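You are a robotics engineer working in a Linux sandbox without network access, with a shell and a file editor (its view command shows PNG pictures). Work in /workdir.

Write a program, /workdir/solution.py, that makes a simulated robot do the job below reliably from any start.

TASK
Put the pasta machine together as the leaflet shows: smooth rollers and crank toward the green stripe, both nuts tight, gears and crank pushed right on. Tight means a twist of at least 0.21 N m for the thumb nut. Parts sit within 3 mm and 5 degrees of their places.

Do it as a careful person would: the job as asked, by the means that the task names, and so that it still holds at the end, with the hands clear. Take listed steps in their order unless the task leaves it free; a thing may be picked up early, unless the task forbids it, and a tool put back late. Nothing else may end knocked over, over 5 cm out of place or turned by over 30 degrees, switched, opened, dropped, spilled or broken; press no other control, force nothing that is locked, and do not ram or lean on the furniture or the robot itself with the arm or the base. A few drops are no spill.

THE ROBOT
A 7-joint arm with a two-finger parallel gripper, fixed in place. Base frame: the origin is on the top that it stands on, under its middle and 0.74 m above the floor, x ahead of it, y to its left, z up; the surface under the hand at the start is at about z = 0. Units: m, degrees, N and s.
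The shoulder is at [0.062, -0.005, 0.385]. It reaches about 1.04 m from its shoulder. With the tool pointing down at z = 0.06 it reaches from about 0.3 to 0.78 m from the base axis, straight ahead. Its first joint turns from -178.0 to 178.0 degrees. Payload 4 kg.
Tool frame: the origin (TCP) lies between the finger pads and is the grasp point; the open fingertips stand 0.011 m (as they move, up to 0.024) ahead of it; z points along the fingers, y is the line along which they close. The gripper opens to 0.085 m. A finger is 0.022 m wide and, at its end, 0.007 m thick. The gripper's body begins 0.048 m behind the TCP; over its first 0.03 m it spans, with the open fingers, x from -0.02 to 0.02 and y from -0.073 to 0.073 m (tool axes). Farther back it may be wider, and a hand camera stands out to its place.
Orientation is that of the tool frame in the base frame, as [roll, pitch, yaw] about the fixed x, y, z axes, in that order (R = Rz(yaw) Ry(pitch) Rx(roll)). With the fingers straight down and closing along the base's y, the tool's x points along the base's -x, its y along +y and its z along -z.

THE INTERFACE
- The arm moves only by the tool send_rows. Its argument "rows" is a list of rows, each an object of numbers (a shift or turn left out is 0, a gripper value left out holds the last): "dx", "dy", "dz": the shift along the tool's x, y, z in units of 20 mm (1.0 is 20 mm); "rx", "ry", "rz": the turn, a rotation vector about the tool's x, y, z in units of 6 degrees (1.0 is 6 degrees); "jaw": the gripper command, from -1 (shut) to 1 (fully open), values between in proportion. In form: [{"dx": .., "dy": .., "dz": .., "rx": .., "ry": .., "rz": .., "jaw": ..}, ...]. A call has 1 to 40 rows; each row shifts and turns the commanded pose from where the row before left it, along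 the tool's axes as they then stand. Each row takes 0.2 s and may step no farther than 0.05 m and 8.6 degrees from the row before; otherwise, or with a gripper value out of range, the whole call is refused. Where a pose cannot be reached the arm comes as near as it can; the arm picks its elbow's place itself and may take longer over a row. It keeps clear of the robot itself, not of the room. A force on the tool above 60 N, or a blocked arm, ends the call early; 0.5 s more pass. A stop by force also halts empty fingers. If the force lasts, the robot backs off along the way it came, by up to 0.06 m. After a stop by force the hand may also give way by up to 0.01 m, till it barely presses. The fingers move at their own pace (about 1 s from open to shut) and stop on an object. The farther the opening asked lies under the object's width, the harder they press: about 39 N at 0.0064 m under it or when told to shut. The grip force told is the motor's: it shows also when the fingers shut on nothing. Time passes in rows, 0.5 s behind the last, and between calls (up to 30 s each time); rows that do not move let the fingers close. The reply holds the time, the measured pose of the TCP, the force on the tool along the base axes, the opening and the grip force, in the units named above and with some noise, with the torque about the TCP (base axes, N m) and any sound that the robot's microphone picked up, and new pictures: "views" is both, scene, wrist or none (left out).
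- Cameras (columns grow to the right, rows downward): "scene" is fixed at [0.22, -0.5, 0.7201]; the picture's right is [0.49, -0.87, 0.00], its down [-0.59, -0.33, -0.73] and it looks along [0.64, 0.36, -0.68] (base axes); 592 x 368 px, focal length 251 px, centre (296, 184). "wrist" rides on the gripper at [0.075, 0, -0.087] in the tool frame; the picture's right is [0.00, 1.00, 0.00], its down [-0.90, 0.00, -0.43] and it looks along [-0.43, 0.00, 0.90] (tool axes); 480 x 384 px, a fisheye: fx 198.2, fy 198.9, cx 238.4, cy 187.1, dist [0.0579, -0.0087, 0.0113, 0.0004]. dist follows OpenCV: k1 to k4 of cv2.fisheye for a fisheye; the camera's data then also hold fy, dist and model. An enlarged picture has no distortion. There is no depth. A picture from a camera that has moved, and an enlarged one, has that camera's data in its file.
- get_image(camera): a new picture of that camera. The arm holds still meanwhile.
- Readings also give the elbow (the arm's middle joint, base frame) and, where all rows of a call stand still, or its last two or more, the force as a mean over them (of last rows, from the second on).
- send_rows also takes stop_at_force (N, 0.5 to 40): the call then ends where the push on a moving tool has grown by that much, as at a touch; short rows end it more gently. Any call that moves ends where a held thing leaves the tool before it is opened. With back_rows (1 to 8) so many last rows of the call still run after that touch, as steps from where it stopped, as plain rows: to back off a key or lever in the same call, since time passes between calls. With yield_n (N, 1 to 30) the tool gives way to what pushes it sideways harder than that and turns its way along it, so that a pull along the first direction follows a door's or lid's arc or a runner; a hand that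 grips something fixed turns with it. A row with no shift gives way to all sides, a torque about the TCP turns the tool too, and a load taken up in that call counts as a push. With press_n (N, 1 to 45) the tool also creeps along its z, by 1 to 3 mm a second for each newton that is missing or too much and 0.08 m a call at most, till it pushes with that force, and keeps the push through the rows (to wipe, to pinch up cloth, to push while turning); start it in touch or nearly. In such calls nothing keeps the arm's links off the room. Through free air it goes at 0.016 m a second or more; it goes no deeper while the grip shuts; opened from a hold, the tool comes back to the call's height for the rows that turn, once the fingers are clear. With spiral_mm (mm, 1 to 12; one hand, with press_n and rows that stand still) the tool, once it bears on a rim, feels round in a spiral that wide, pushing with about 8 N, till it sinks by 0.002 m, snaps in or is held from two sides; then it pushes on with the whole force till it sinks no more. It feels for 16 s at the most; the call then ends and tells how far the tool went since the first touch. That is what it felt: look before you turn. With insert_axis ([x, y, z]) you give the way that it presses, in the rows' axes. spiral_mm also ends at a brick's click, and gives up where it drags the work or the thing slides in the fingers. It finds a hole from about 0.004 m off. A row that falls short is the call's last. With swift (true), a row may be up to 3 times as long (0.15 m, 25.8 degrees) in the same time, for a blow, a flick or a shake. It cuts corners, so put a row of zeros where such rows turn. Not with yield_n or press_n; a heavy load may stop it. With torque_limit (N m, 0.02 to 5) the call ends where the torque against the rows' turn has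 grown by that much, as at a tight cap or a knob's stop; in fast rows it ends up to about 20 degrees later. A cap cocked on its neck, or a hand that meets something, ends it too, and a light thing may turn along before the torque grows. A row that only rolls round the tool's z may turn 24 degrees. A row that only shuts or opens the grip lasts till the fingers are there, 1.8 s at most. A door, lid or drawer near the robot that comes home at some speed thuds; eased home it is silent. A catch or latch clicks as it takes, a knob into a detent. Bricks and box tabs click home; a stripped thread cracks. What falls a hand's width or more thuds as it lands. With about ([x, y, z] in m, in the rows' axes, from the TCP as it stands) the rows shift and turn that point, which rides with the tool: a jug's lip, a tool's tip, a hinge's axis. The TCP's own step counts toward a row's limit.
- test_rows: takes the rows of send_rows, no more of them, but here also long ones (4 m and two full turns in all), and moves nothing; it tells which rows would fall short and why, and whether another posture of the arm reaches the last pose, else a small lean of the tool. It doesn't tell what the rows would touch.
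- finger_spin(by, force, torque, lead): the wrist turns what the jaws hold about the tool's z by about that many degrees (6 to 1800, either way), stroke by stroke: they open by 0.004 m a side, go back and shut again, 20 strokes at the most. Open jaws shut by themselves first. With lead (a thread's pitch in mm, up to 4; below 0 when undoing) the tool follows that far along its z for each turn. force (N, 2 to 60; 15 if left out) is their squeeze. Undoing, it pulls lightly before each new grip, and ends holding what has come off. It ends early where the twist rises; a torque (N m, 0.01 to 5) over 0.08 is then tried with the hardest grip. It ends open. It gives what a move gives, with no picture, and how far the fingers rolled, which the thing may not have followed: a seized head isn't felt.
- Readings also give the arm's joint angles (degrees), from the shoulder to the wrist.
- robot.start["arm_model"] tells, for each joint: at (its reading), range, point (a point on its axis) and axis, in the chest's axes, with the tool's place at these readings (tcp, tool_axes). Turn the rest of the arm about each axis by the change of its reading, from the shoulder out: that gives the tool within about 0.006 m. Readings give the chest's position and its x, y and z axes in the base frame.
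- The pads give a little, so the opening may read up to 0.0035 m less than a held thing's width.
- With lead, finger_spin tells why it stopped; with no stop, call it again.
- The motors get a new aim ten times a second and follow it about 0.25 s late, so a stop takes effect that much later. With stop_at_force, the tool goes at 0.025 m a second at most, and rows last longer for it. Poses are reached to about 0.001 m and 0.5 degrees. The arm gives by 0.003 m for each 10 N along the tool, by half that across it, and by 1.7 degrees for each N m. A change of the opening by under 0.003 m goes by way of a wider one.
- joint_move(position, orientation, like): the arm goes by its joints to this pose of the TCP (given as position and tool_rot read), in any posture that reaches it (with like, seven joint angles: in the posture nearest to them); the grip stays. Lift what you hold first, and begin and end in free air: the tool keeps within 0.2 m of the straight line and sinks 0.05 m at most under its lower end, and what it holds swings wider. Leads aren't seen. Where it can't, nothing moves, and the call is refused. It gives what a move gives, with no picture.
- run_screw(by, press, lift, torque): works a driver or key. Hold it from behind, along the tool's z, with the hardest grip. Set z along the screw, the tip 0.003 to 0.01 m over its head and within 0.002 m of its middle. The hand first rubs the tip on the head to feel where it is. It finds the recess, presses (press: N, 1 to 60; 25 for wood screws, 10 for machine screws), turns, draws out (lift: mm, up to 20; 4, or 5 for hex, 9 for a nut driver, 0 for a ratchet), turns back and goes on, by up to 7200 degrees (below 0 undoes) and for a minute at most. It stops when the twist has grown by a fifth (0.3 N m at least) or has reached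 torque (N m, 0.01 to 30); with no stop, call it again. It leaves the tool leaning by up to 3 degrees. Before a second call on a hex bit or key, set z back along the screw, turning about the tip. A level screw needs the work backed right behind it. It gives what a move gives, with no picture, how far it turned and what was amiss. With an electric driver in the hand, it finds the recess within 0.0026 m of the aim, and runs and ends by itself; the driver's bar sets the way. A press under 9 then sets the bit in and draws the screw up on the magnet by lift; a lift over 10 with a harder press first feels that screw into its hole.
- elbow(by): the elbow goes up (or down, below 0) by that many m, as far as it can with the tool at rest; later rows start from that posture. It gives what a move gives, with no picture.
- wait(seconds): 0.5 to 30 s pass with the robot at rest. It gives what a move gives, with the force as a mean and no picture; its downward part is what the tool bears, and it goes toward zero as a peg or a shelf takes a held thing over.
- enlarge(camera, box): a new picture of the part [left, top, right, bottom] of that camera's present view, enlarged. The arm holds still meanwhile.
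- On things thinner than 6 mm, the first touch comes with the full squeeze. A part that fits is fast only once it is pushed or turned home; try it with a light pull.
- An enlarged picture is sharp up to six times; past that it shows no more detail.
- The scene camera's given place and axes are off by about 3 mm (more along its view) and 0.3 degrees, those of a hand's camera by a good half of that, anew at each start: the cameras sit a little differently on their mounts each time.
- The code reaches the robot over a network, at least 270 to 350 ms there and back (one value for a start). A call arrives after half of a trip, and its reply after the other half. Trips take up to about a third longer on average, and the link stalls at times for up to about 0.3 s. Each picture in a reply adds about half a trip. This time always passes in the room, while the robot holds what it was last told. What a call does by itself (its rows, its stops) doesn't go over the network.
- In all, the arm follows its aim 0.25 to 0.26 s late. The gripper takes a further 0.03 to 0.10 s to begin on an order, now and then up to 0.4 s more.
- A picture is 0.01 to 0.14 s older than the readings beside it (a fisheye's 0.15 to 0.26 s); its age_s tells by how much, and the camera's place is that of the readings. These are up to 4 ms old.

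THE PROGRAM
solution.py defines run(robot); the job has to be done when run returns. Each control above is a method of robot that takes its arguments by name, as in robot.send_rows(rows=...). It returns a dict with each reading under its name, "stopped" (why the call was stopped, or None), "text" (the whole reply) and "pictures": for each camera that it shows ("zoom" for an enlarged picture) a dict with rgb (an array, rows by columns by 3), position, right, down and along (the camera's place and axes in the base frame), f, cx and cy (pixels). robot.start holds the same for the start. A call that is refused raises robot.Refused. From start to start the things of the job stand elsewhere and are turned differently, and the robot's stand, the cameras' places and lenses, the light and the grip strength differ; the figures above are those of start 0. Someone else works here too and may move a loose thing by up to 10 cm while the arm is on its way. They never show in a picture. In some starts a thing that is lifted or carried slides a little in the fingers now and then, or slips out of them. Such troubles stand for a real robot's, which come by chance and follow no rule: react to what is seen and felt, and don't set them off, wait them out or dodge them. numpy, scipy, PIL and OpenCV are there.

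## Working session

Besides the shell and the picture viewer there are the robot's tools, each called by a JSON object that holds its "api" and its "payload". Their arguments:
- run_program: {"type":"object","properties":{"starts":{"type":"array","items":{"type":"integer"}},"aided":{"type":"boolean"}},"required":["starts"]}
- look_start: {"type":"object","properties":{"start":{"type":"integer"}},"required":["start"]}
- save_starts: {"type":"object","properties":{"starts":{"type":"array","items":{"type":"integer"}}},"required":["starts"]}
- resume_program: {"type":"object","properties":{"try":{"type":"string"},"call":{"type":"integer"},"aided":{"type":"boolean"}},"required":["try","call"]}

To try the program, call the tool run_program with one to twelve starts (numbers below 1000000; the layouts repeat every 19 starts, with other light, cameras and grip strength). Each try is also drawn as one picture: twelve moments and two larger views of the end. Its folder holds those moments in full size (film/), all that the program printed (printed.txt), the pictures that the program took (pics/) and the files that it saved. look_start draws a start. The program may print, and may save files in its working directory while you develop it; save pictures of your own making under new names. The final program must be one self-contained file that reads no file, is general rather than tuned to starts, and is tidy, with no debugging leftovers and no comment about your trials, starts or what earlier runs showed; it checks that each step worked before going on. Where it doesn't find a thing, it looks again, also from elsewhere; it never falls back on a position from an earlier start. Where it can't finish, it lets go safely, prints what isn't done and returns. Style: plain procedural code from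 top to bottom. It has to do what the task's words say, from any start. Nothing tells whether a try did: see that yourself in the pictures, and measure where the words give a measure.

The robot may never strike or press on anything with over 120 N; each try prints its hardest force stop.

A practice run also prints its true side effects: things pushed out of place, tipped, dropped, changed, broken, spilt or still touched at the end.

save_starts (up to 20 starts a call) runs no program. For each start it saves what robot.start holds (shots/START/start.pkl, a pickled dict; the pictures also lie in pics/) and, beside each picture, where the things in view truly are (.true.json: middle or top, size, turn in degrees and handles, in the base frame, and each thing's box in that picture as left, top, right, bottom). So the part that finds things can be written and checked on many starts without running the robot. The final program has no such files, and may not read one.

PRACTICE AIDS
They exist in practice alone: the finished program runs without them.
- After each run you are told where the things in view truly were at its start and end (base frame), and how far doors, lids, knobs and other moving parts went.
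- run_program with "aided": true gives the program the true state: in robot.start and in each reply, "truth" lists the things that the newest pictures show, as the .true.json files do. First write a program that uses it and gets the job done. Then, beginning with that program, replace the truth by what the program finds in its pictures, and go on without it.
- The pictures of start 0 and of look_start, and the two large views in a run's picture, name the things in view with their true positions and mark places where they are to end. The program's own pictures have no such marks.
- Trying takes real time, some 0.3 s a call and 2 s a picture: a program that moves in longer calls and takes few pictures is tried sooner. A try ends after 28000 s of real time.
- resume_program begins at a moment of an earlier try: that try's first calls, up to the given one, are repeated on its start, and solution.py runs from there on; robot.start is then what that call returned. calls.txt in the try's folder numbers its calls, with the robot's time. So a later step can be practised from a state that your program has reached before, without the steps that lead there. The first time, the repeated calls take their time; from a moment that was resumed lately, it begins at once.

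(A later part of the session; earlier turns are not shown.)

```bash
cd /workdir && cat src/j_steps.py src/k_main.py m1.py
```

```text
# ---------------------------------------------------------------- the leaflet's steps

STUD_TOP, SHAFT_END, FRAME_FACE, AXIS = 170, 108, 88, 115
# The parts in the leaflet's order, with their places on the base (mm; x along the rollers, y away from the stripe).
BUILD = [("frame", -80, 0, 10), ("frame", 80, 0, 10), ("chute", 0, 0, 10), ("smooth", 0, -47, 103), ("smooth", 0, -22, 103),
         ("grooved", 0, 22, 103), ("grooved", 0, 47, 103), ("bar", -80, 0, 120.5), ("bar", 80, 0, 120.5), ("tie", 0, 0, 143),
         ("nut", -80, 0, 153), ("nut", 80, 0, 153), ("wheel", -95, -47, 103), ("wheel", -95, -22, 103),
         ("wheel", -95, 22, 103), ("wheel", -95, 47, 103), ("crank", 88, -47, 105)]


def crank_at(x, roll):
    return S["machine"] @ shift(x * MM, -0.047, AXIS * MM) @ turn(X, roll) @ shift(z=-0.01)


def place_of(step):
    kind, x, y, z = BUILD[step]
    return crank_at(x, -90) if kind == "crank" else S["machine"] @ shift(x * MM, y * MM, z * MM)


def found_in_place(step):
    """The part that is already where a step wants it, or None; a gear or the crank need only be on its shaft."""
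    kind, x = BUILD[step][:2]
    outward = np.arange(0, 0.017 if kind in ("wheel", "crank") else 0.001, 0.002) * np.sign(x)
    for part in S["parts"]:
        if family(part["kind"]) == family(kind) and (part["fitted"] or part["astray"]):
            T = part["pose"] @ inv(ON_RIM) if part["kind"] == "gear" else part["pose"]
            if min(unlike(kind, T, place_of(step) @ shift(x=out)) for out in outward) < (0.01 if kind == "crank" else 0.0035):
                return part
    return None


def make_room(step):
    """Lay down parts that fell while they were shifted; shift each that the step's part would shut in, while it can be reached."""
    built = [placed(place_of(k), SHAPES[BUILD[k][0]]["boxes"]) for k in range(len(BUILD))]
    ground = [placed(np.eye(4), [TABLE] + STAND)]
    ground += [placed(part["pose"], SHAPES[part["kind"]]["boxes"]) for part in S["parts"] if part["kind"] in ("base", "leaflet")]
    for kind in sorted({family(kind) for kind, *place in BUILD[step + 1:]}):
        for part in loose_parts(kind):
            if part["astray"]:
                if kind != family(BUILD[step][0]) and in_sight(part):
                    lay_down(part)
                continue
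            ways = [way for way in shifting_grasps(part["kind"]) if way["cost"] < 55]
            now, then = (can_pick(part["kind"], part["pose"], ways, joined(ground + built[:n])) for n in (step, step + 1))
            if now and not then and in_sight(part):
                shift_aside(part, [way for way in ways if way["cost"] < 15], joined([obstacles(part)] + built))


def height_over(goal):
    """How far the held part still is from its goal, along the way in."""
    return ((S["tool"] @ S["grip"])[:3, 3] - goal["pose"][:3, 3]) @ unit(goal["entry"])


def pose_over(goal, height):
    return shift(*unit(goal["entry"]) * height) @ goal["pose"] @ inv(S["grip"])


def advance(goal, until, force, mouths=()):
    """Move the held part straight along its way in, slowly past each mouth, till it is so far from the goal."""
    heights = [height_over(goal)]
    while len(heights) == 1 or abs(heights[-1] - until) > 1e-6:
        step = 0.0015 if any(-0.003 < heights[-1] - mouth < 0.008 for mouth in mouths) else 0.005
        heights.append(heights[-1] + np.clip(until - heights[-1], -step, step))
    follow([shift(*unit(goal["entry"]) * (height - heights[0])) @ S["tool"] for height in heights[1:]], stop_at_force=force)
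    still_holding()


def feel_for_hole(goal):
    axis = S["tool"][:3, :3].T @ -unit(goal["entry"])
    send([{"dz": 0.0}] * 10, press_n=8, spiral_mm=3, insert_axis=axis.tolist())
    still_holding()


def slide_in(goal, mouths, slack, beyond):
    """Move the held part in past each mouth that it may catch on; returns whether it got to within the slack."""
    if not follow([pose_over(goal, mouths[0] + 0.005)], step=0.005, rest=1, stop_at_force=6):
        settle(pose_over(goal, mouths[0] + 0.005))
    still_holding()
    for attempt, force in enumerate((4.5, 7, 7, 8)):
        advance(goal, -beyond, force, mouths)
        log("  in", "%.1f" % (height_over(goal) / MM))
        stuck = attempt > 0 or any(abs(height_over(goal) - mouth) < 0.003 for mouth in mouths[:-1])
        slid = stuck and height_over(goal) >= slack and check_grip()
        if slid or height_over(goal) < slack:
            return height_over(goal) < slack
        if stuck and attempt < 3:
            feel_for_hole(goal)
    return False


def insert(goal, mouths, slack=0.0018, beyond=0.003):
    """Bring the held part to its goal; where it catches, back out, look and try again."""
    for attempt in range(3):
        bring(goal)
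        if slide_in(goal, mouths, slack, beyond):
            log("  seat", S["held"]["kind"], fmt(inv(goal["pose"]) @ S["tool"] @ S["grip"]))
            return
        advance(goal, np.linalg.norm(goal["entry"]), 25)
    raise Trouble("it did not go in")


def leave_at(T):
    """Let go of the held part and list it as fitted."""
    part = S["held"]
    let_go()
    part.update(pose=T, fitted=True, astray=False)
    return part


def set_on_studs(kind, x, z):
    """Slide a frame, a bearing bar or the tie bar down the studs."""
    over = STUD_TOP + (26 if kind == "frame" else 12) - z
    goal = fetch(kind, [goal_at(x, 0, z, turned, (0, 0, over)) for turned in BOTH_WAYS])
    lugs = 13.5 * MM * (kind == "bar")
    insert(goal, [(STUD_TOP - z) * MM - lugs] + ([lugs + 0.002] if lugs else []) + [0])
    return leave_at(goal["pose"])


def set_chute():
    goal = fetch("chute", [goal_at(0, 0, 10, turned, (0, 0, 170)) for turned in BOTH_WAYS])
    insert(goal, [0.004, 0])
    return leave_at(goal["pose"])


def set_roller(kind, y):
    """Lower a roller into its slots; beside another the hand leans away from that, and lets go a little early if it must."""
    goals = [goal_at(0, y, AXIS + higher, turn(X, roll) @ turned @ shift(z=-0.012), (0, 0, 42 - higher), abs(roll) / 3 + 3 * higher)
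             for turned in BOTH_WAYS for roll in (0, -20, -28, -35, -45, -55, 20, 35, 45) for higher in (0, 3, 6, 9, 12)]
    goal = fetch(kind, goals)
    still_in = np.linalg.norm(goal["entry"]) - 0.042
    insert(goal, [0.029 + still_in, 0.02 + still_in, 0], 0.003, 0.001)
    return leave_at(S["machine"] @ shift(0, y * MM, 0.103))


def set_nut(x):
    """Set a nut on its stud; the fingers stay on it."""
    goal = fetch("nut", [goal_at(x, 0, 153, turn(Z, yaw), (0, 0, 29)) for yaw in range(0, 360, 18)])
    insert(goal, [0.017, 0.009], 0.011)
    return S["held"]


def set_gear(y):
    """Set a gear on the end of its shaft."""
    goal = fetch("wheel", [goal_at(-SHAFT_END - 1, y, AXIS, turned @ shift(z=-0.012), (-15, 0, 0)) for turned in BOTH_WAYS])
    insert(goal, [0.006, 0], -0.001, 0.0025)
    return leave_at(goal["pose"])


def set_crank():
    """Set the crank on the front roller's shaft, its arm level or nearly so, and lead it by its handle till it hangs down."""
    goals = []
    for rise in (30, 20, 10, 0, -10):
        for roll, hanging in ((rise, -90), (180 - rise, 270)):
            handle = np.array([apply(crank_at(91, angle), (0, 0.07, 0.01)) for angle in np.linspace(roll, hanging, 13)])
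            goals.append({"pose": crank_at(91, roll), "cost": abs(rise) / 5, "entry": S["machine"][:3, 0] * 0.027,
                          "onward": handle - handle[0]})
    goal = fetch("crank", goals)
    insert(goal, [0.017, 0], 0.003, 0.002)
    path = [shift(*move) @ pose_over(goal, height_over(goal)) for move in goal["onward"]]
    for k in range(0, 12, 3):
        follow(path[k + 1:k + 4], step=0.004, stop_at_force=15)
    settle(path[-1])
    part = leave_at(crank_at(91, -90))
    part["kind"] = "crank"
    return part


def set_part(kind, x, y, z):
    if kind == "chute":
        return set_chute()
    if kind in ("smooth", "grooved"):
        return set_roller(kind, y)
    if kind == "nut":
        return set_nut(x)
    if kind == "wheel":
        return set_gear(y)
    return set_crank() if kind == "crank" else set_on_studs(kind, x, z)


def tighten(part, seat):
    """Spin a nut down its stud; returns whether it came tight on its seat."""
    if S["held"] is None:
        way = min(grasps("nut"), key=lambda way: apart(seat @ way["pose"], S["tool"])[1])
        S["grip"] = inv(way["pose"])
        set_gap(way["width"] + OPEN)
        travel(shift(z=0.04) @ seat @ way["pose"])
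        follow([seat @ way["pose"]], step=0.005, stop_at_force=5)
    S["held"], tight = None, False
    part.update(pose=seat, fitted=True, astray=False)
    for attempt in range(6):
        why = note(S["robot"].finger_spin(by=1800, force=20, torque=0.3, lead=1.25))["stopped"] or ""
        height = (S["tool"] @ S["grip"])[2, 3] - seat[2, 3]
        log("  nut over %.1f" % (height / MM), why)
        slipped_at = re.search(r"about ([\d.]+) N m", why)
        tight = height < 0.004 and ("rose to the torque" in why or bool(slipped_at) and float(slipped_at.group(1)) > 0.25)
        if tight or height < -0.005:
            break
    follow([S["tool"] @ shift(z=-0.04)], step=0.012)
    return tight


def push_home(side, y, home):
    """Push a part along its shaft with the sides of the fingers; returns whether they met its face at home (mm from the middle)."""
    poses = [[S["machine"] @ shift(side * (x + 11) * MM, y * MM, 0.108) @ turn(Z, yaw) @ DOWN @ shift(z=-fingertip(0.012))
              for x in (home + 20, home - 5)] for yaw in (0, 180)]
    poses = [pair for pair in poses if all(joints_for(T) is not None for T in pair)]
    if not poses:
        raise Trouble("it cannot be reached to be pushed on")
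    outside, inside = min(poses, key=lambda pair: apart(pair[0], S["tool"])[1])
    set_gap(0.012)
    travel(shift(z=0.03) @ outside)
    follow([outside], step=0.005, rest=1, stop_at_force=5)
    for force in (5, 8, 11):
        follow([inside], step=0.0015, stop_at_force=force)
        reached = side * apply(inv(S["machine"]), S["tool"][:3, 3])[0] / MM - 11
        log("  pushed to %.1f" % reached)
        if reached < home + 1.2:
            break
    follow([outside, shift(z=0.04) @ outside], step=0.01)
    return home - 3 < reached < home + 2


def fasten(part, step):
    """Tighten a nut, or push a gear or the crank right on; returns whether that was felt to work."""
    kind, x, y, z = BUILD[step]
    if kind == "nut":
        return tighten(part, place_of(step))
    felt = kind not in ("wheel", "crank") or push_home(np.sign(x), y, FRAME_FACE + (28 if kind == "crank" else 14))
    part.update(kind=kind, pose=place_of(step), fitted=True, astray=False)
    return felt


def seen_in_place(part):
    """Whether a picture shows the machine where it stood and the part in its place."""
    corners = np.vstack([corners_of(SHAPES[part["kind"]], part["pose"], 0.01), corners_of(SHAPES["base"], S["machine"])])
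    view = photograph(corners, "check_" + part["kind"])
    machine, whole = fit(machine_shape(), S["machine"], [view])
    free = np.eye(6)[:4 if part["kind"] == "crank" else 3]
    seen, share = fit_close(part["kind"], part["pose"], [view], free, others_than(part), 0.002)
    log("  check", part["kind"], fmt(inv(part["pose"]) @ seen), "%.2f" % share, "machine", fmt(inv(S["machine"]) @ machine), "%.2f" % whole)
    moved = max(apart(machine, S["machine"])[0], apart(seen, part["pose"])[0])
    return moved < 0.003 and whole > 0.35 and share > (0.35 if part["kind"] == "crank" else 0.5)


def look_for_anew(part):
    """Find the machine again, and a part that does not seem to be in its place on it."""
    spot = forget(part)
    locate_machine()
    find_again(part["kind"], [spot])


def recover(mishap):
    """Find a part that was dropped; after any other mishap, free the hand and look over the machine and the table anew."""
    log("MISHAP", repr(mishap), S["held"] and S["held"]["kind"])
    if S["held"]:
        part = put_back()
        find_again(part["kind"], [forget(part)])
    if not isinstance(mishap, Dropped):
        locate_machine()
        survey()


def build_step(step):
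    """Do one of the leaflet's steps and check it; after a mishap, begin the step anew."""
    mishap, patience = None, 8
    while patience > 0:
        try:
            if mishap is not None:
                recover(mishap)
                mishap = None
            found = found_in_place(step)
            if found is None:
                make_room(step)
            part = found or set_part(*BUILD[step])
            if fasten(part, step) and (found or seen_in_place(part)):
                return
            patience -= 2
            look_for_anew(part)
        except Trouble as trouble:
            mishap = trouble
            patience -= 1 if isinstance(trouble, Dropped) else 3
    raise mishap or Trouble("it would not go right into its place")


def check_gears():
    """Look at the gears once more, now that the crank is on, and put right any that has come off."""
    T = look_from(apply(S["machine"], (-0.11, 0, 0.11)), 0.22)
    if T is not None:
        travel(T)
    steps = [step for step, (kind, *place) in enumerate(BUILD) if kind == "wheel"]
    for step in [step for step in steps if not seen_in_place(found_in_place(step))]:
        look_for_anew(found_in_place(step))
        build_step(step)


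# ---------------------------------------------------------------- the job

def withdraw():
    """Let go safely of anything that is held, and raise the hand clear of the work."""
    if S["held"]:
        put_back()
    with contextlib.suppress(Trouble):
        travel(lifted(S["tool"], max(0.32 - S["tool"][2, 3], 0)))


def run(robot):
    S.clear()
    S.update(robot=robot, parts=[], held=None, mount=np.zeros(6))
    note(robot.start)
    S["lens"] = view_of(robot.start["pictures"]["wrist"])
    to_do = ["fitting a " + NAMES[family(kind)] for kind, *place in BUILD] + ["the last check of the gears"]
    try:
        locate_machine()
        survey()
        for step in range(len(BUILD)):
            build_step(step)
            to_do.pop(0)
        check_gears()
        print("The pasta machine is put together.")
    except (Trouble, robot.Refused) as trouble:
        print("Stopped at %s: %s. Not done: %s." % (to_do[0], trouble, ", ".join(to_do)))
    withdraw()


def setup():
    locate_machine()
    survey()
    for p in S["parts"]: log("  part", p["kind"], fmt(inv(S["machine"]) @ p["pose"]), "%.2f" % p.get("score", 0))


def final():
    check_gears()
    withdraw()
    print("done")
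STEP_NAMES = "frame1 frame2 chute roller1 roller2 roller3 roller4 bar1 bar2 tie nut1 nut2 gear1 gear2 gear3 gear4 crank".split()
STEPS = [("setup", setup)] + [(n, functools.partial(build_step, k)) for k, n in enumerate(STEP_NAMES)] + [("final", final)]
_recover, _anew = recover, look_for_anew
def recover(mishap):
    print("mishap", S.get("step"), type(mishap).__name__[0], "" if isinstance(mishap, Dropped) else str(mishap)[:60], S["held"] and S["held"]["kind"])
    snap("mishap", (0, 0, 0), 0.4)
    _recover(mishap)
def look_for_anew(part):
    print("doubt", S.get("step")); log("DOUBT")
    _anew(part)


def run(robot):
    S.update(parts=[], held=None, mount=np.zeros(6))
    first = restore(robot)
    note(robot.start)
    if first is None:
        S["lens"] = view_of(robot.start["pictures"]["wrist"])
        S["scene"] = {k: v for k, v in view_of(robot.start["pictures"]["scene"]).items() if k not in ("rgb", "tones")}
    elif "machine" in S:
        S.setdefault("table", S["machine"])
        for p in S["parts"]: p.setdefault("astray", False)
    names = [n for n, f in STEPS]
    try:
        for name, step in STEPS[names.index(first) if first else 0:names.index(LAST) + 1 if "LAST" in globals() else None]:
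            S["step"] = name
            mark(name)
            step()
        mark("end")
    except Exception as e:
        import traceback
        log("TROUBLE", traceback.format_exc()); print("TROUBLE", name, repr(e))
        dump()
        snap("trouble", (0, 0, 0), 0.5); keep("trouble", S["robot"].get_image(camera="wrist")["pictures"]["wrist"])
    dump()
```

```bash
cd /workdir && cat src/a_geo.py src/c_arm.py src/d_travel.py src/dbg.py
```

```text
import contextlib
import functools
import itertools
import re

import cv2
import numpy as np
from scipy.ndimage import gaussian_filter, maximum_filter
from scipy.spatial.transform import Rotation

X, Y, Z = np.eye(3)
MM = 0.001

# The robot, its last reading, the hand camera's correction and all that is known of the table.
S = {}


class Trouble(Exception):
    """A step did not work."""


class Dropped(Trouble):
    """The part has left the fingers."""


# ---------------------------------------------------------------- poses (4 x 4 matrices)

def unit(v):
    return v / np.maximum(np.linalg.norm(v, axis=-1, keepdims=True), 1e-12)


def shift(x=0.0, y=0.0, z=0.0):
    T = np.eye(4)
    T[:3, 3] = x, y, z
    return T


def turn(axis, degrees):
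    x, y, z = axis
    K = np.array([[0, -z, y], [z, 0, -x], [-y, x, 0]])
    a = np.radians(degrees)
    T = np.eye(4)
    T[:3, :3] += np.sin(a) * K + (1 - np.cos(a)) * K @ K
    return T


def pose(place, axes):
    T = shift(*place)
    T[:3, :3] = axes
    return T


def twist(v):
    return pose(v[:3], Rotation.from_rotvec(v[3:]).as_matrix())


def untwist(T):
    return np.r_[T[:3, 3], Rotation.from_matrix(T[:3, :3]).as_rotvec()]


def inv(T):
    return pose(-T[:3, :3].T @ T[:3, 3], T[:3, :3].T)


def apply(T, points):
    return np.asarray(points) @ T[:3, :3].T + T[:3, 3]


def flat(x, y, yaw, z=0.0):
    return shift(x, y, z) @ turn(Z, yaw)


def heading(T):
    return np.degrees(np.arctan2(T[1, 0], T[0, 0]))


def apart(A, B):
    """Distance (m) and angle (degrees) between two poses."""
    d = untwist(inv(A) @ B)
    return np.linalg.norm(d[:3]), np.degrees(np.linalg.norm(d[3:]))


def across(axis):
    u = unit(np.cross(axis, Z if abs(axis[2]) < 0.9 else X))
    return u, np.cross(axis, u)


DOWN = turn(Y, 180)


# ---------------------------------------------------------------- the arm

SHOULDER = np.array([0.06, 0.0, 0.385])
UPPER_ARM, FOREARM, HAND = 0.4208, 0.3143, 0.3096
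JOINT_LOW = np.array([-115, -15, -170, 16, -120, 10, -163])
JOINT_HIGH = np.array([86, 120, 170, 142, 120, 113, 163])
CAMERA = pose([0.075, 0, -0.087], [[0, -0.9021, -0.4315], [1, 0, 0], [0, -0.4315, 0.9021]])


def joints_for(T, slack=0):
    """Elbow-up joint angles for a tool pose, or None where it is out of easy reach."""
    w = T[:3, 3] - HAND * T[:3, 2] - SHOULDER
    d = np.linalg.norm(w)
    if not 0.2 < d < UPPER_ARM + FOREARM:
        return None
    j1 = np.degrees(np.arctan2(w[1], w[0]))
    j2 = 90 - np.degrees(np.arcsin(w[2] / d) + np.arccos((UPPER_ARM**2 + d * d - FOREARM**2) / (2 * UPPER_ARM * d)))
    j4 = 180 - np.degrees(np.arccos((UPPER_ARM**2 + FOREARM**2 - d * d) / (2 * UPPER_ARM * FOREARM)))
    W = (turn(Z, j1) @ turn(Y, j2 + j4))[:3, :3].T @ T[:3, :3]
    j5 = -np.degrees(np.arctan2(W[1, 2], W[0, 2]))
    j6 = np.degrees(np.arccos(np.clip(W[2, 2], -1, 1)))
    j7 = np.degrees(np.arctan2(W[2, 1], W[2, 0]))
    q = np.array([j1, j2, 0, j4, j5, j6, j7])
    slack = slack * np.array([1, 1, 1, 1, 4, 1, 1])
    return q if np.all((q > JOINT_LOW - slack) & (q < JOINT_HIGH + slack)) else None


def tool_at(q):
    T = shift(*SHOULDER) @ turn(Z, q[0]) @ turn(Y, q[1]) @ shift(z=UPPER_ARM) @ turn(Z, -q[2])
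    T = T @ turn(Y, q[3]) @ shift(z=FOREARM) @ turn(Z, -q[4]) @ turn(Y, q[5])
    return T @ turn(Z, 180 - q[6]) @ shift(z=HAND)


def note(reply):
    """Keep the readings of a reply."""
    S["reply"] = reply
    S["tool"] = pose(reply["position"], Rotation.from_euler("xyz", reply["tool_rot"], degrees=True).as_matrix())
    S["gap"] = reply["finger_gap"]
    S["force"] = np.array(reply["contact_force"])
    S["joints"] = np.array(reply["joint angles"])
    trace(reply)
    return reply


def rows_between(A, B, step, swing):
    distance, angle = apart(A, B)
    n = int(max(1, np.ceil(distance / step), np.ceil(angle / swing)))
    d = untwist(inv(A) @ B)
    rows = []
    for i in range(n):
        move = Rotation.from_rotvec(-d[3:] * i / n).apply(d[:3]) / n / 0.02
        spin = np.degrees(d[3:]) / n / 6
        rows.append(dict(zip(("dx", "dy", "dz", "rx", "ry", "rz"), np.r_[move, spin].tolist())))
    return rows


def send(rows, **options):
    for i in range(0, len(rows), 40):
        reply = note(S["robot"].send_rows(rows=rows[i:i + 40], **options))
        if reply["stopped"]:
            break
    return reply["stopped"]


def follow(poses, step=0.04, swing=8.0, rest=0, **options):
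    """Go through the poses in straight lines; returns why the arm stopped early, if it did."""
    rows = []
    for A, B in zip([S["tool"]] + poses[:-1], poses):
        rows += rows_between(A, B, step, swing)
    return send(rows + [{"dz": 0.0}] * rest, **options)


def holding():
    return -0.004 < S["gap"] - S["width"] < 0.0025


def still_holding():
    if S["held"] and not holding():
        raise Dropped("it slipped from the fingers")


def set_gap(gap):
    return send([{"jaw": float(np.clip(gap / 0.0425 - 1, -1, 1))}])


# ---------------------------------------------------------------- moving among the things

TABLE = box((-1500, 1500), (-1500, 1500), (-100, 0))
STAND = [box((-92, 122), (-132, 227), (0, 102)), box((8, 112), (-52, 52), (0, 450)), box((-100, -10), (125, 215), (0, 1200))]


def obstacles(without=None, floor=0.0):
    """All that the hand keeps clear of; loose things count as a little larger than they are."""
    groups = [placed(shift(z=floor), [TABLE]), placed(np.eye(4), STAND)]
    for part in S["parts"]:
        if part is not S["held"] and part is not without:
            middles, axes, halves = placed(part["pose"], SHAPES[part["kind"]]["boxes"])
            groups.append((middles, axes, halves + (0 if part["fitted"] else 0.002)))
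    return joined(groups)


def tallest_loose():
    loose = [part for part in S["parts"] if not part["fitted"] and part is not S["held"] and part["kind"] != "leaflet"]
    return max([corners_of(SHAPES[part["kind"]], part["pose"])[:, 2].max() for part in loose] + [0.0])


def moving_boxes(T, gap, with_load=True):
    groups = [placed(T, hand_boxes(gap))]
    q = joints_for(T, 30)
    if q is not None:
        elbow = shift(*SHOULDER) @ turn(Z, q[0]) @ turn(Y, q[1]) @ shift(z=UPPER_ARM) @ turn(Y, q[3])
        groups.append(placed(elbow, [box((-48, 48), (-60, 60), (0, 314))]))
    if with_load and S["held"]:
        groups.append(placed(T @ S["grip"], SHAPES[S["held"]["kind"]]["boxes"]))
    return joined(groups)


def lifted(T, height):
    """The pose raised, and moved in or out where the arm would be too short or too tightly folded."""
    T = shift(z=height) @ T
    w = T[:3, 3] - HAND * T[:3, 2] - SHOULDER
    out = np.hypot(w[0], w[1])
    within_reach = np.clip(out, *np.sqrt(np.maximum(np.array([0.27, 0.722]) ** 2 - w[2] ** 2, 0.01)))
    return shift(*w[:2] * (within_reach / out - 1)) @ T if height > 0 else T


def kept_low(path, lowest, gap, world):
    """The path brought down, so that a load is raised only where it has to pass over something."""
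    heights = []
    for T in path:
        while T[2, 3] - 0.02 > lowest and joints_for(shift(z=-0.02) @ T) is not None:
            if clearance(moving_boxes(shift(z=-0.02) @ T, gap), world) < 0.022:
                break
            T = shift(z=-0.02) @ T
        heights.append(T[2, 3])
    heights = maximum_filter(np.r_[heights[:-1], path[-1][2, 3]], 5)
    heights = np.minimum(np.maximum.accumulate(heights), np.maximum.accumulate(heights[::-1])[::-1])
    return [shift(z=min(height - T[2, 3], 0)) @ T for height, T in zip(heights, path)]


def route(A, B, gap):
    """Poses from A to B, along the joints' own way and as low as is safely clear of everything."""
    qa, qb = joints_for(A, 5), joints_for(B, 5)
    if qa is None or qb is None:
        return None
    far = np.linalg.norm(A[:2, 3] - B[:2, 3]) > 0.05
    things, world = obstacles(), obstacles(floor=tallest_loose() * far)
    n = int(np.clip(max(np.abs(qa - qb).max() / 7, apart(A, B)[0] / 0.025), 2, 60))
    level = [tool_at(qa + (qb - qa) * k / n) for k in range(n + 1)]
    ends = min(clearance(moving_boxes(T, gap), things) for T in (A, B))
    best = None
    for rise in np.arange(0, 0.36, 0.025):
        top = min(A[2, 3], B[2, 3]) + rise
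        path = [lifted(T, max(top - T[2, 3], 0)) for T in level]
        if any(joints_for(T, 5) is None for T in path):
            continue
        legs = [T @ twist(untwist(inv(T) @ over) * k) for T, over in ((A, path[0]), (B, path[-1])) for k in (0.25, 0.5, 0.75)]
        if min(clearance(moving_boxes(T, gap), things) for T in legs) < min(ends, 0.003) - 0.002:
            continue
        room = min(clearance(moving_boxes(T, gap), world) for T in path)
        if best is None or room > best[0] + 0.002:
            best = room, path
        if room >= 0.022 or (room >= ends - 0.001 > 0.004 and not far):
            break
    if best is None or best[0] < min(0.008, ends - 0.001):
        return None
    path = kept_low(best[1], min(A[2, 3], B[2, 3]), gap, world) if S["held"] else best[1]
    return [T for T in path if apart(T, A)[0] + apart(T, A)[1] > 1e-4] + [B]


def detour(A, B, gap):
    """Poses from A to B by way of a high pose near each of them, with the hand pointing down."""
    stops = []
    for T in (A, B):
        q = joints_for(T, 5)
        options = [] if q is None else [tool_at([q[0] + swing, 17, 0, 100, 0, 63, q[6] * share])
                                        for swing in (0, 25, -25, 50, -50) for share in (0.95, 0.5)]
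        stops += itertools.islice((stop for stop in options if route(T, stop, gap)), 1)
    legs = [route(P, Q, gap) for P, Q in zip([A] + stops, stops + [B])]
    return sum(legs, []) if all(legs) else None


def swing_to(T):
    """Go to a pose by the joints, in the elbow-up posture; both ends must be well clear."""
    angles = Rotation.from_matrix(T[:3, :3]).as_euler("xyz", degrees=True)
    try:
        note(S["robot"].joint_move(position=T[:3, 3].tolist(), orientation=angles.tolist(), like=joints_for(T, 8).tolist()))
    except S["robot"].Refused as refusal:
        log("refused", refusal)
        return False
    return True


def tidy_elbow():
    """Bring the elbow back up over the arm where it has wandered aside."""
    q = joints_for(S["tool"], 5)
    if q is not None and np.abs(q - S["joints"]).max() > 25:
        note(S["robot"].elbow(by=0.3))


def travel(T):
    """Go to a pose over everything that is in the way."""
    for attempt in range(3):
        tidy_elbow()
        gap = max(S["gap"], 0.012)
        path = route(S["tool"], T, gap) or detour(S["tool"], T, gap)
        if path is None:
            raise Trouble("no clear way for the hand")
        stopped = follow(path, step=0.035, swing=7.5, rest=1)
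        if stopped:
            send([{"dz": 0.0}] * 3)
        still_holding()
        if stopped:
            raise Trouble("the hand was stopped on its way: " + stopped)
        distance, angle = apart(S["tool"], T)
        if distance < 0.004 and angle < 2:
            return
    raise Trouble("the hand did not get there")


def settle(T):
    """Work off the error that is left after a move, where it is more than the joints' play."""
    for attempt in range(2):
        distance, angle = apart(S["tool"], T)
        if distance < 0.0008 and angle < 0.6:
            return
        follow([S["tool"] @ twist(untwist(inv(S["tool"]) @ T) * 0.7)], rest=1)


import pickle, time as _time
DBG = {"pics": {}, "n": 0, "calls": 0, "t0": _time.time()}
np.set_printoptions(precision=4, suppress=True, linewidth=200)
def log(*a):
    with open("log.txt", "a") as f:
        print(*a, file=f)
def fmt(T):
    return "(%.1f %.1f %.1f | %.1f %.1f %.1f)" % (*(T[:3, 3] * 1000), *Rotation.from_matrix(T[:3, :3]).as_euler("xyz", degrees=True))
def trace(reply):
    if reply["time_s"] > 3800 and not DBG.get("late"):
        DBG["late"] = True
        raise TimeoutError
    T = inv(S["machine"]) @ S["tool"] if "machine" in S else S["tool"]
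    R = S["machine"][:3, :3] if "machine" in S else np.eye(3)
    known = ("time_s", "position", "tool_rot", "contact_force", "wrist_torque", "finger_gap", "grasp_force", "joint angles", "elbow", "chest", "joints allow", "mean force")
    extra = [l for l in reply["text"].split("\n") if not l.startswith(known)]
    extra = [l.replace("the force on the tool changed by as much as was asked", "FORCE").split("; the commanded pose")[0].replace("out of reach, approached as far as the arm can", "short") for l in extra]
    log("    #%d t%.0f" % (DBG["calls"], reply["time_s"]), fmt(T @ DOWN), "F", np.round(S["force"] @ R, 1), "M", np.round(np.array(reply["wrist_torque"]) @ R, 2), "g%.1f/%.0f" % (S["gap"] * 1000, reply["grasp_force"]), "q", *np.round(S["joints"]).astype(int), *extra)
def keep(name, pic, **more):
    DBG["n"] += 1
    DBG["pics"]["%03d_%s" % (DBG["n"], name)] = dict(pic, tool=S["tool"], gap=S["gap"], grip=S.get("grip") if S.get("held") else None,
        parts=[dict(p) for p in S["parts"]], held=S["held"] and S["held"]["kind"], **more)
def dump():
    DBG["pics"]["info"] = {"mount": S["mount"], "machine": S.get("machine"), "wood": S.get("wood"), "truth": S["robot"].start.get("truth")}
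    pickle.dump(DBG["pics"], open("pics.pkl", "wb"))
    pickle.dump(DBG.get("marks", {}), open("marks.pkl", "wb"))
def mark(name):
    state = {k: v for k, v in S.items() if k not in ("robot", "reply")}
    state["lens"] = {k: v for k, v in S["lens"].items() if k not in ("rgb", "tones")}
    DBG.setdefault("marks", {})[name] = (DBG["calls"], pickle.dumps(state))
    log("== MARK", name, "call", DBG["calls"], "real %.0f" % (_time.time() - DBG["t0"]))
class Counted:
    def __init__(self, robot): self._r = robot
    def __getattr__(self, name):
        f = getattr(self._r, name)
        if name in ("start", "Refused"): return f
        def g(**k):
            DBG["calls"] += 1
            return f(**k)
        return g
def restore(robot):
    import base64
    S["robot"] = Counted(robot)
    if "RESUME" not in globals(): return None
    S.update(pickle.loads(base64.b64decode(RESUME[2]))); DBG["calls"] = RESUME[1]
    return RESUME[0]
def snap(name, point=(0, 0, 0.11), half=0.14):
    v = S["scene"]
    px = project(v, apply(inv(v["told"]), apply(S["machine"], point))); d = np.linalg.norm(apply(inv(v["told"]), apply(S["machine"], point)))
    h = half / d * v["f"][0]
    reply = S["robot"].enlarge(camera="scene", box=[int(max(px[0]-h,0)), int(max(px[1]-h,0)), int(min(px[0]+h,592)), int(min(px[1]+h,368))])
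    keep(name, reply["pictures"]["zoom"], truth=reply.get("truth"))
    if "crank" in name: log("   truth", [t for t in (reply.get("truth") or []) if "crank" in str(t)])
```

```bash
cd /workdir && cat src/e_see.py src/f_machine.py
```

```text
# ---------------------------------------------------------------- pictures, and fitting shapes to their edges

def view_of(picture):
    axes = Rotation.from_matrix(np.stack([picture["right"], picture["down"], picture["along"]], 1)).as_matrix()
    tones = cv2.GaussianBlur(np.sqrt(picture["rgb"].astype(np.float32) + 4) * 10, (0, 0), 0.7)
    return {"told": pose(picture["position"], axes), "f": np.array([picture["f"], picture.get("fy", picture["f"])]),
            "middle": np.array([picture["cx"], picture["cy"]]) - 0.5, "dist": picture.get("dist"),
            "rgb": picture["rgb"], "tones": tones, "gap": S["gap"]}


def hues_only(view):
    """The view with brightness left out, so that glints and shadows make no edges."""
    logs = np.log(cv2.GaussianBlur(view["rgb"].astype(np.float32), (0, 0), 1.0) + 10)
    return dict(view, tones=150 * (logs - logs.mean(2, keepdims=True)))


def camera_of(view):
    return view["told"] @ twist(S["mount"])


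def tool_of(view):
    return view["told"] @ inv(CAMERA)


def project(view, points):
    """Pixels of points given in the camera's own axes."""
    if view["dist"] is None:
        return view["f"] * points[..., :2] / np.maximum(points[..., 2:], 1e-3) + view["middle"]
    off = np.linalg.norm(points[..., :2], axis=-1, keepdims=True) + 1e-9
    angle = np.arctan2(off, points[..., 2:])
    bent = angle * (1 + sum(k * angle ** (2 * i + 2) for i, k in enumerate(view["dist"])))
    return view["f"] * points[..., :2] * bent / off + view["middle"]


def inside(view, pixels, border=3):
    height, width = view["rgb"].shape[:2]
    return np.all((pixels > border) & (pixels < np.array([width, height]) - 1 - border), axis=-1)


def sample(image, pixels):
    pixels = pixels.astype(np.float32)
    return cv2.remap(image, pixels[..., 0], pixels[..., 1], cv2.INTER_LINEAR, borderMode=cv2.BORDER_REPLICATE)


def photograph(points, name="zoom"):
    """An enlarged picture from the hand's camera that takes in the given points."""
    pixels = project(S["lens"], apply(inv(S["tool"] @ CAMERA), points))
    low, high = np.clip(pixels.min(0), 20, [400, 320]), np.clip(pixels.max(0), 60, [460, 364])
    distance = np.linalg.norm(apply(inv(S["tool"] @ CAMERA), points).mean(0))
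    middle, half = (low + high) / 2, np.maximum((high - low) / 2 + 4, np.array([38, 30]) * max(1, 0.3 / distance))
    frame = np.clip(np.r_[middle - half, middle + half], 0, [480, 384, 480, 384])
    picture = S["robot"].enlarge(camera="wrist", box=[int(v) for v in frame])["pictures"]["zoom"]
    keep(name, picture)
    return view_of(picture)


def corners_of(shape, T, margin=0.0):
    boxes = np.array(shape["boxes"]) + np.array([[-margin], [margin]])
    pick = np.indices((2, 2, 2)).reshape(3, -1).T
    return apply(T, boxes[:, pick, np.arange(3)].reshape(-1, 3))


def outline(shape, eye, step):
    """Points along a shape's edges as seen from the eye, and the edges' directions there."""
    lines = list(shape["lines"])
    for a, b, radius in shape["rods"]:
        axis = unit(b - a)
        out = eye - a - axis * ((eye - a) @ axis)
        sine = radius / max(np.linalg.norm(out), radius * 1.01)
        for side in (-1, 1):
            offset = radius * (unit(out) * sine + side * np.cross(axis, unit(out)) * np.sqrt(1 - sine**2))
            lines.append((a + offset, b + offset))
    points, directions = [], []
    for a, b in lines:
        n = max(1, int(np.linalg.norm(b - a) / step))
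        points.append(a + np.outer((np.arange(n) + 0.5) / n, b - a))
        directions.append(np.tile(unit(b - a), (n, 1)))
    for middle, axis, radius in shape["rings"]:
        u, v = across(axis)
        angles = np.linspace(0, 2 * np.pi, max(24, int(9 * radius / step)), endpoint=False)
        points.append(middle + radius * (np.outer(np.cos(angles), u) + np.outer(np.sin(angles), v)))
        directions.append(np.outer(-np.sin(angles), u) + np.outer(np.cos(angles), v))
    return np.vstack(points), np.vstack(directions)


def first_hit(eye, rays, solids, shrink=0.0):
    """After how many lengths of each ray the nearest of the solids begins."""
    result = np.full(len(rays), np.inf)
    for normals, offsets in solids:
        rate = rays @ normals.T
        t = (offsets - shrink - normals @ eye) / np.where(np.abs(rate) < 1e-12, 1e-12, rate)
        enter, leave = np.maximum(np.where(rate < 0, t, 0).max(1), 0), np.where(rate >= 0, t, np.inf).min(1)
        result = np.where(enter < leave, np.minimum(result, enter), result)
    return result


def hidden(points, eye, solids, shrink=0.0003):
    return first_hit(eye, points - eye, solids, shrink) < 1


def behind_hand(view, points):
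    to_tool = inv(tool_of(view))
    solids = [box_solid(b) for b in finger_boxes(view["gap"]) + [box((-20, 20), (-70, 70), (-90, -48))]]
    return hidden(apply(to_tool, points), apply(to_tool, camera_of(view)[:3, 3]), solids, -0.001)


def visible_edges(shape, T, view, others=(), step=0.002):
    """The points of a shape's edges that a view shows, in the shape's axes, with their directions."""
    eye = camera_of(view)[:3, 3]
    points, directions = outline(shape, apply(inv(T), eye), step)
    world = apply(T, points)
    seen = inside(view, project(view, apply(inv(camera_of(view)), world)))
    seen &= ~hidden(points, apply(inv(T), eye), shape["solids"]) & ~behind_hand(view, world)
    for other in others:
        back = inv(other["pose"])
        seen &= ~hidden(apply(back, world), apply(back, eye), SHAPES[other["kind"]]["solids"])
    return points[seen], directions[seen]


def pixels_and_normals(view, T, points, directions):
    to_camera = inv(camera_of(view)) @ T
    pixels = project(view, apply(to_camera, points))
    along = unit(project(view, apply(to_camera, points + directions * 1e-4)) - pixels)
    return pixels, along[:, ::-1] * [1, -1]


def nearest_edges(view, pixels, normals, reach):
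    """For each pixel, how far along its normal the likeliest edge lies, and how strong that is."""
    steps = np.arange(-np.ceil(reach) - 1.5, np.ceil(reach) + 1.6, 0.5)
    line = pixels[:, None] + steps[:, None] * normals[:, None]
    along = normals[:, None, ::-1] * [1, -1]
    profile = sum(sample(view["tones"], line + k * along) for k in (-1.5, 0, 1.5)) / 3
    slope = np.linalg.norm(profile[:, 2:] - profile[:, :-2], axis=2)
    before, here, after, steps = slope[:, :-2], slope[:, 1:-1], slope[:, 2:], steps[2:-2]
    score = np.where((here >= before) & (here >= after), np.sqrt(here) * np.exp(-(steps / reach) ** 2), 0)
    at = np.arange(len(score)), score.argmax(1)
    bend = np.minimum(before[at] - 2 * here[at] + after[at], -1e-6)
    return steps[at[1]] + 0.25 * np.clip((before[at] - after[at]) / bend, -1, 1), np.where(score[at] > 0, here[at], 0)


ON_TABLE = np.eye(6)[[0, 1, 5]]


def fit(shape, T, views, free=ON_TABLE, others=(), reaches=(8, 5, 3, 2, 2), calibrate=False, give=0.01):
    """Move a shape along the free twists till its edges lie on those in the views.

    Returns the pose and the share of its edges that were found.
    """
    spread = np.where(np.linalg.norm(free[:, 3:], axis=1) < 0.5, give, 15 * give)
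    if calibrate:
        spread = np.r_[spread, [0.0015] * 3, [0.003] * 3]
    gone = np.r_[np.zeros(len(free)), S["mount"] if calibrate else []]
    share = 0.0
    for reach in reaches:
        slopes, misses, strengths = [], [], []
        for view in views:
            points, directions = visible_edges(shape, T, view, others)
            if len(points) < 4:
                continue
            pixels, normals = pixels_and_normals(view, T, points, directions)
            miss, strength = nearest_edges(view, pixels, normals, reach)
            to_camera = inv(camera_of(view)) @ T
            moved = [to_camera @ twist(way * 1e-5) for way in free]
            if calibrate:
                moved += [twist(-way * 1e-5) @ to_camera for way in np.eye(6)]
            slopes.append(np.stack([((project(view, apply(M, points)) - pixels) * normals).sum(1) / 1e-5 for M in moved], 1))
            misses.append(miss)
            strengths.append(strength)
        if not slopes:
            return T, 0.0
        J, miss, strength = np.vstack(slopes), np.concatenate(misses), np.concatenate(strengths)
        x = np.zeros(len(spread))
        for _ in range(6):
            weight = np.clip((strength - 2) / 8, 0, 1) / (1 + ((miss - J @ x) / (reach / 4)) ** 2) / (reach / 2) ** 2
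            x = np.linalg.solve(J.T @ (J * weight[:, None]) + np.diag(spread**-2.0), J.T @ (weight * miss) - gone / spread**2)
        gone = gone + x
        T = T @ twist(x[:len(free)] @ free)
        if calibrate:
            S["mount"] = gone[-6:]
        share = np.mean((np.abs(miss - J @ x) < 1.3) & (strength > 4))
    return T, share


def fit_close(kind, T, views, free, others=(), give=0.01):
    """Fit a part to near views; a gear first by its outline, then tooth by tooth."""
    if kind not in TEETH:
        return fit(SHAPES[kind], T, views, free, others, give=give)
    reaches = (16, 10, 6, 4) if len(views) == 1 else (6, 4)
    T = fit(SHAPES[kind], T, [hues_only(view) for view in views], free, others, reaches, give=3 * give)[0]
    shape = max(TEETH[kind], key=lambda shape: fit(shape, T, views, free, others, (4, 2), give=give)[1])
    return fit(shape, T, views, free, others, (4, 3, 2, 2), give=give)


def look_from(target, distance, lowest=0.0, heading_near=None, slant=25):
    """A clear, reachable tool pose whose camera looks down on the target, best one first."""
    world = obstacles()
    toward_robot = np.degrees(np.arctan2(SHOULDER[1] - target[1], SHOULDER[0] - target[0]))
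    now = joints_for(S["tool"], 12)
    options = []
    for lean in (0, 12, -12, 24, -24, 36):
        outward = turn(Z, toward_robot) @ turn(Y, lean) @ turn(Z, -toward_robot)
        for back in sorted({0, lean / 2, lean}, key=abs):
            if abs(back) > slant:
                continue
            eye = target + apply(turn(Z, toward_robot) @ turn(Y, back), Z * distance)
            for yaw in range(0, 360, 15):
                T = outward @ turn(Z, yaw) @ DOWN
                T[:3, 3] = eye - T[:3, :3] @ CAMERA[:3, 3]
                sight = unit(apply(inv(T @ CAMERA), target))
                q = joints_for(T)
                if q is None or T[2, 3] < lowest or abs(sight[0]) > 0.35 or not -0.5 < sight[1] < -0.15:
                    continue
                if heading_near is None:
                    swing = abs(q[6] - (0 if now is None else now[6])) / 12
                else:
                    swing = abs((heading(T) - heading_near + 180) % 360 - 180) / 2
                options.append((abs(lean) / 2 + abs(back) + swing, T))
    for cost, T in sorted(options, key=lambda option: option[0]):
        if clearance(moving_boxes(T, S["gap"]), world) > 0.022:
            return T
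    return None


# ---------------------------------------------------------------- finding the machine's base

def green_stripes(view, camera):
    """Poses that the base would have for each green strip in a view, the likeliest first."""
    x, y = np.meshgrid(np.arange(0.15, 0.95, 0.002), np.arange(-0.65, 0.65, 0.002))
    points = apply(inv(camera), np.stack([x, y, np.full_like(x, 0.01)], -1))
    pixels = project(view, points)
    top = sample(view["rgb"], pixels).astype(np.float32) + 8
    seen = inside(view, pixels) & (points[..., 2] > 0.1)
    green = np.log(top[..., 1] / np.maximum(top[..., 0], top[..., 2])) * seen
    mask = cv2.morphologyEx((green > 0.08).astype(np.uint8), cv2.MORPH_CLOSE, np.ones((15, 15), np.uint8))
    count, labels = cv2.connectedComponents(mask)
    found = []
    for label in range(1, count):
        spots = np.c_[x[labels == label], y[labels == label]]
        if len(spots) < 40:
            continue
        sizes, axes = np.linalg.eigh(np.cov(spots.T))
        width, length = np.sqrt(12 * np.abs(sizes))
        if width > 0.035 or not 0.07 < length < 0.16:
            continue
        sides = []
        for flip in (0, 180):
            T = flat(*spots.mean(0), np.degrees(np.arctan2(axes[1, 1], axes[0, 1])) + flip) @ shift(y=0.068)
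            plate = apply(T, [(a, b, 0.01) for a in np.linspace(-0.06, 0.06, 7) for b in np.linspace(-0.04, 0.04, 7)])
            redness = np.median(sample(view["rgb"], project(view, apply(inv(camera), plate))[None])[..., 0])
            sides.append((apart(T, S["machine"])[1] if "machine" in S else redness, flip, T))
        found.append((abs(length - 0.12), min(sides)[2]))
    return [T for error, T in sorted(found, key=lambda item: item[0])]


def twists(ways):
    poses = np.tile(np.eye(4), (len(ways), 1, 1))
    poses[:, :3, :3], poses[:, :3, 3] = Rotation.from_rotvec(ways[:, 3:]).as_matrix(), ways[:, :3]
    return poses


def apply_each(poses, points):
    return points @ poses[:, :3, :3].transpose(0, 2, 1) + poses[:, None, :3, 3]


def edges_to_match(shape, T, views, others, blur, most=200):
    """For each view that shows a shape: the view, its edges, and points of the shape's edges with the way that they run."""
    matches = []
    for view in views:
        points, directions = visible_edges(shape, T, view, others, 0.003)
        if len(points) >= 4:
            every = max(1, len(points) // most)
            nx, ny = pixels_and_normals(view, T, points[::every], directions[::every])[1].T
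            field = cv2.GaussianBlur(edge_field(view["tones"]), (0, 0), blur)
            matches.append((view, field, points[::every], np.stack([nx * nx - ny * ny, 2 * nx * ny], 1)))
    return matches


def contrast(matches, poses):
    """How much contrast the edges lie on, for each of some poses close to the one that they were drawn for."""
    score = np.zeros(len(poses))
    for view, field, points, normals in matches:
        pixels = project(view, apply_each(inv(camera_of(view)) @ poses, points))
        score += (sample(field, pixels) * normals).sum(2).mean(1) / len(matches)
    return score


def slide_to_edges(shape, T, views, ranges, free=ON_TABLE, others=(), blur=2.0):
    """Try a grid of small moves; returns the poses whose edges lie on more contrast than those next to them, best first."""
    poses = T @ twists(np.stack(np.meshgrid(*ranges, indexing="ij"), -1).reshape(-1, len(ranges)) @ free)
    score = contrast(edges_to_match(shape, T, views, others, blur), poses)
    peaks = np.nonzero(maximum_filter(score.reshape([len(steps) for steps in ranges]), 3).ravel() == score)[0]
    return list(poses[peaks[np.argsort(-score[peaks])][:4]])


def edge_field(tones):
    """Each pixel's edge as a vector at twice the angle of its normal; strong edges all count alike."""
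    gx, gy = cv2.Sobel(tones, cv2.CV_32F, 1, 0) / 8, cv2.Sobel(tones, cv2.CV_32F, 0, 1) / 8
    xx, yy, xy = (gx * gx).sum(2), (gy * gy).sum(2), (gx * gy).sum(2)
    return np.stack([xx - yy, 2 * xy], -1) / (xx + yy + 25)[..., None]


def span(half, step):
    return np.arange(-round(half / step), round(half / step) + 1) * step


def fitted_parts():
    return [part for part in S["parts"] if part["fitted"] and part["kind"] != "base"]


def move_machine(T):
    """Take the machine, with all that is fitted on it, to stand at a new pose."""
    if not S["parts"]:
        S["parts"] = [{"kind": "base", "pose": T, "fitted": True, "astray": False},
                      {"kind": "leaflet", "pose": T @ shift(y=0.16), "fitted": False, "astray": False}]
    for part in S["parts"]:
        if part["fitted"]:
            part["pose"] = T @ inv(S.get("machine", T)) @ part["pose"]
    S["machine"] = T


def machine_shape():
    """The base and all that is fitted on it as one shape."""
    shapes = [SHAPES["base"]] + [moved_shape(SHAPES[part["kind"]], inv(S["machine"]) @ part["pose"]) for part in fitted_parts()]
    return {key: [item for shape in shapes for item in shape[key]] for key in new_shape()}


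def rough_places():
    """Look for the green stripe from one spot after another; yields each pose at which a nearer view shows the machine."""
    shape = machine_shape()
    for spot in ((0.5, 0), (0.45, 0.3), (0.45, -0.3), (0.65, 0)):
        follow([lifted(S["tool"], max(0.41 - S["tool"][2, 3], 0))])
        T = look_from(np.r_[spot, 0], 0.48, 0.38)
        if T is None or not swing_to(T):
            continue
        wide = S["robot"].get_image(camera="wrist")["pictures"]["wrist"]
        keep("wide", wide)
        wide, scene = view_of(wide), view_of(S["robot"].start["pictures"]["scene"])
        for guess in green_stripes(wide, camera_of(wide))[:2] + green_stripes(scene, scene["told"])[:1]:
            T = look_from(guess[:3, 3], 0.44, 0.33)
            if T is None:
                continue
            travel(T)
            view = photograph(corners_of(SHAPES["base"], guess, 0.03), "base")
            guess = (green_stripes(view, camera_of(view)) + [guess])[0]
            view = hues_only(view)
            guess = slide_to_edges(shape, guess, [view], (span(0.012, 0.002), span(0.008, 0.002), span(0.07, 0.014)))[0]
            guess, share = fit(shape, guess, [view])
            log("base guess", fmt(guess), share)
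            if share > 0.3:
                yield guess


def calibrate():
    """Fit the base and the hand camera's mounting to views from all round; returns whether they agree."""
    T, views = S["machine"], []
    azimuth = np.degrees(np.arctan2(T[1, 3], T[0, 3] - SHOULDER[0]))
    for swing in (-135, -45, 45, 135) if S["joints"][6] < 0 else (135, 45, -45, -135):
        travel(flat(*T[:2, 3], azimuth + swing - 180, 0.24) @ DOWN @ shift(x=-0.03))
        set_gap(0.085)
        views.append(photograph(apply(T, [(x, y, 0.01) for x in (-0.11, 0.11) for y in (-0.08, 0.08)]), "cal"))
        for side in (-1, 1):
            views.append(photograph(apply(T, [(0.08 * side, 0, 0.16)]), "caltip"))
    mount, others = S["mount"], fitted_parts()
    T = fit(SHAPES["base"], T, [hues_only(view) for view in views[::3]], ON_TABLE, others, (12, 8, 5, 3), calibrate=True)[0]
    T, share = fit(SHAPES["base"], T, views, ON_TABLE, others, (4, 3, 2.5, 2, 2), calibrate=True)
    log("cal", fmt(T), share, S["mount"][:3] * 1000, np.degrees(S["mount"][3:]))
    if share > 0.55:
        move_machine(T)
    else:
        S["mount"] = mount
    return share > 0.55


def locate_machine():
    """Find where the machine stands: at its last known place if it is still there, else by its stripe."""
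    if "machine" in S and calibrate():
        return
    for guess in rough_places():
        move_machine(guess)
        if calibrate():
            S.setdefault("table", S["machine"])
            return
    raise Trouble("the base with its green stripe was not found")
```

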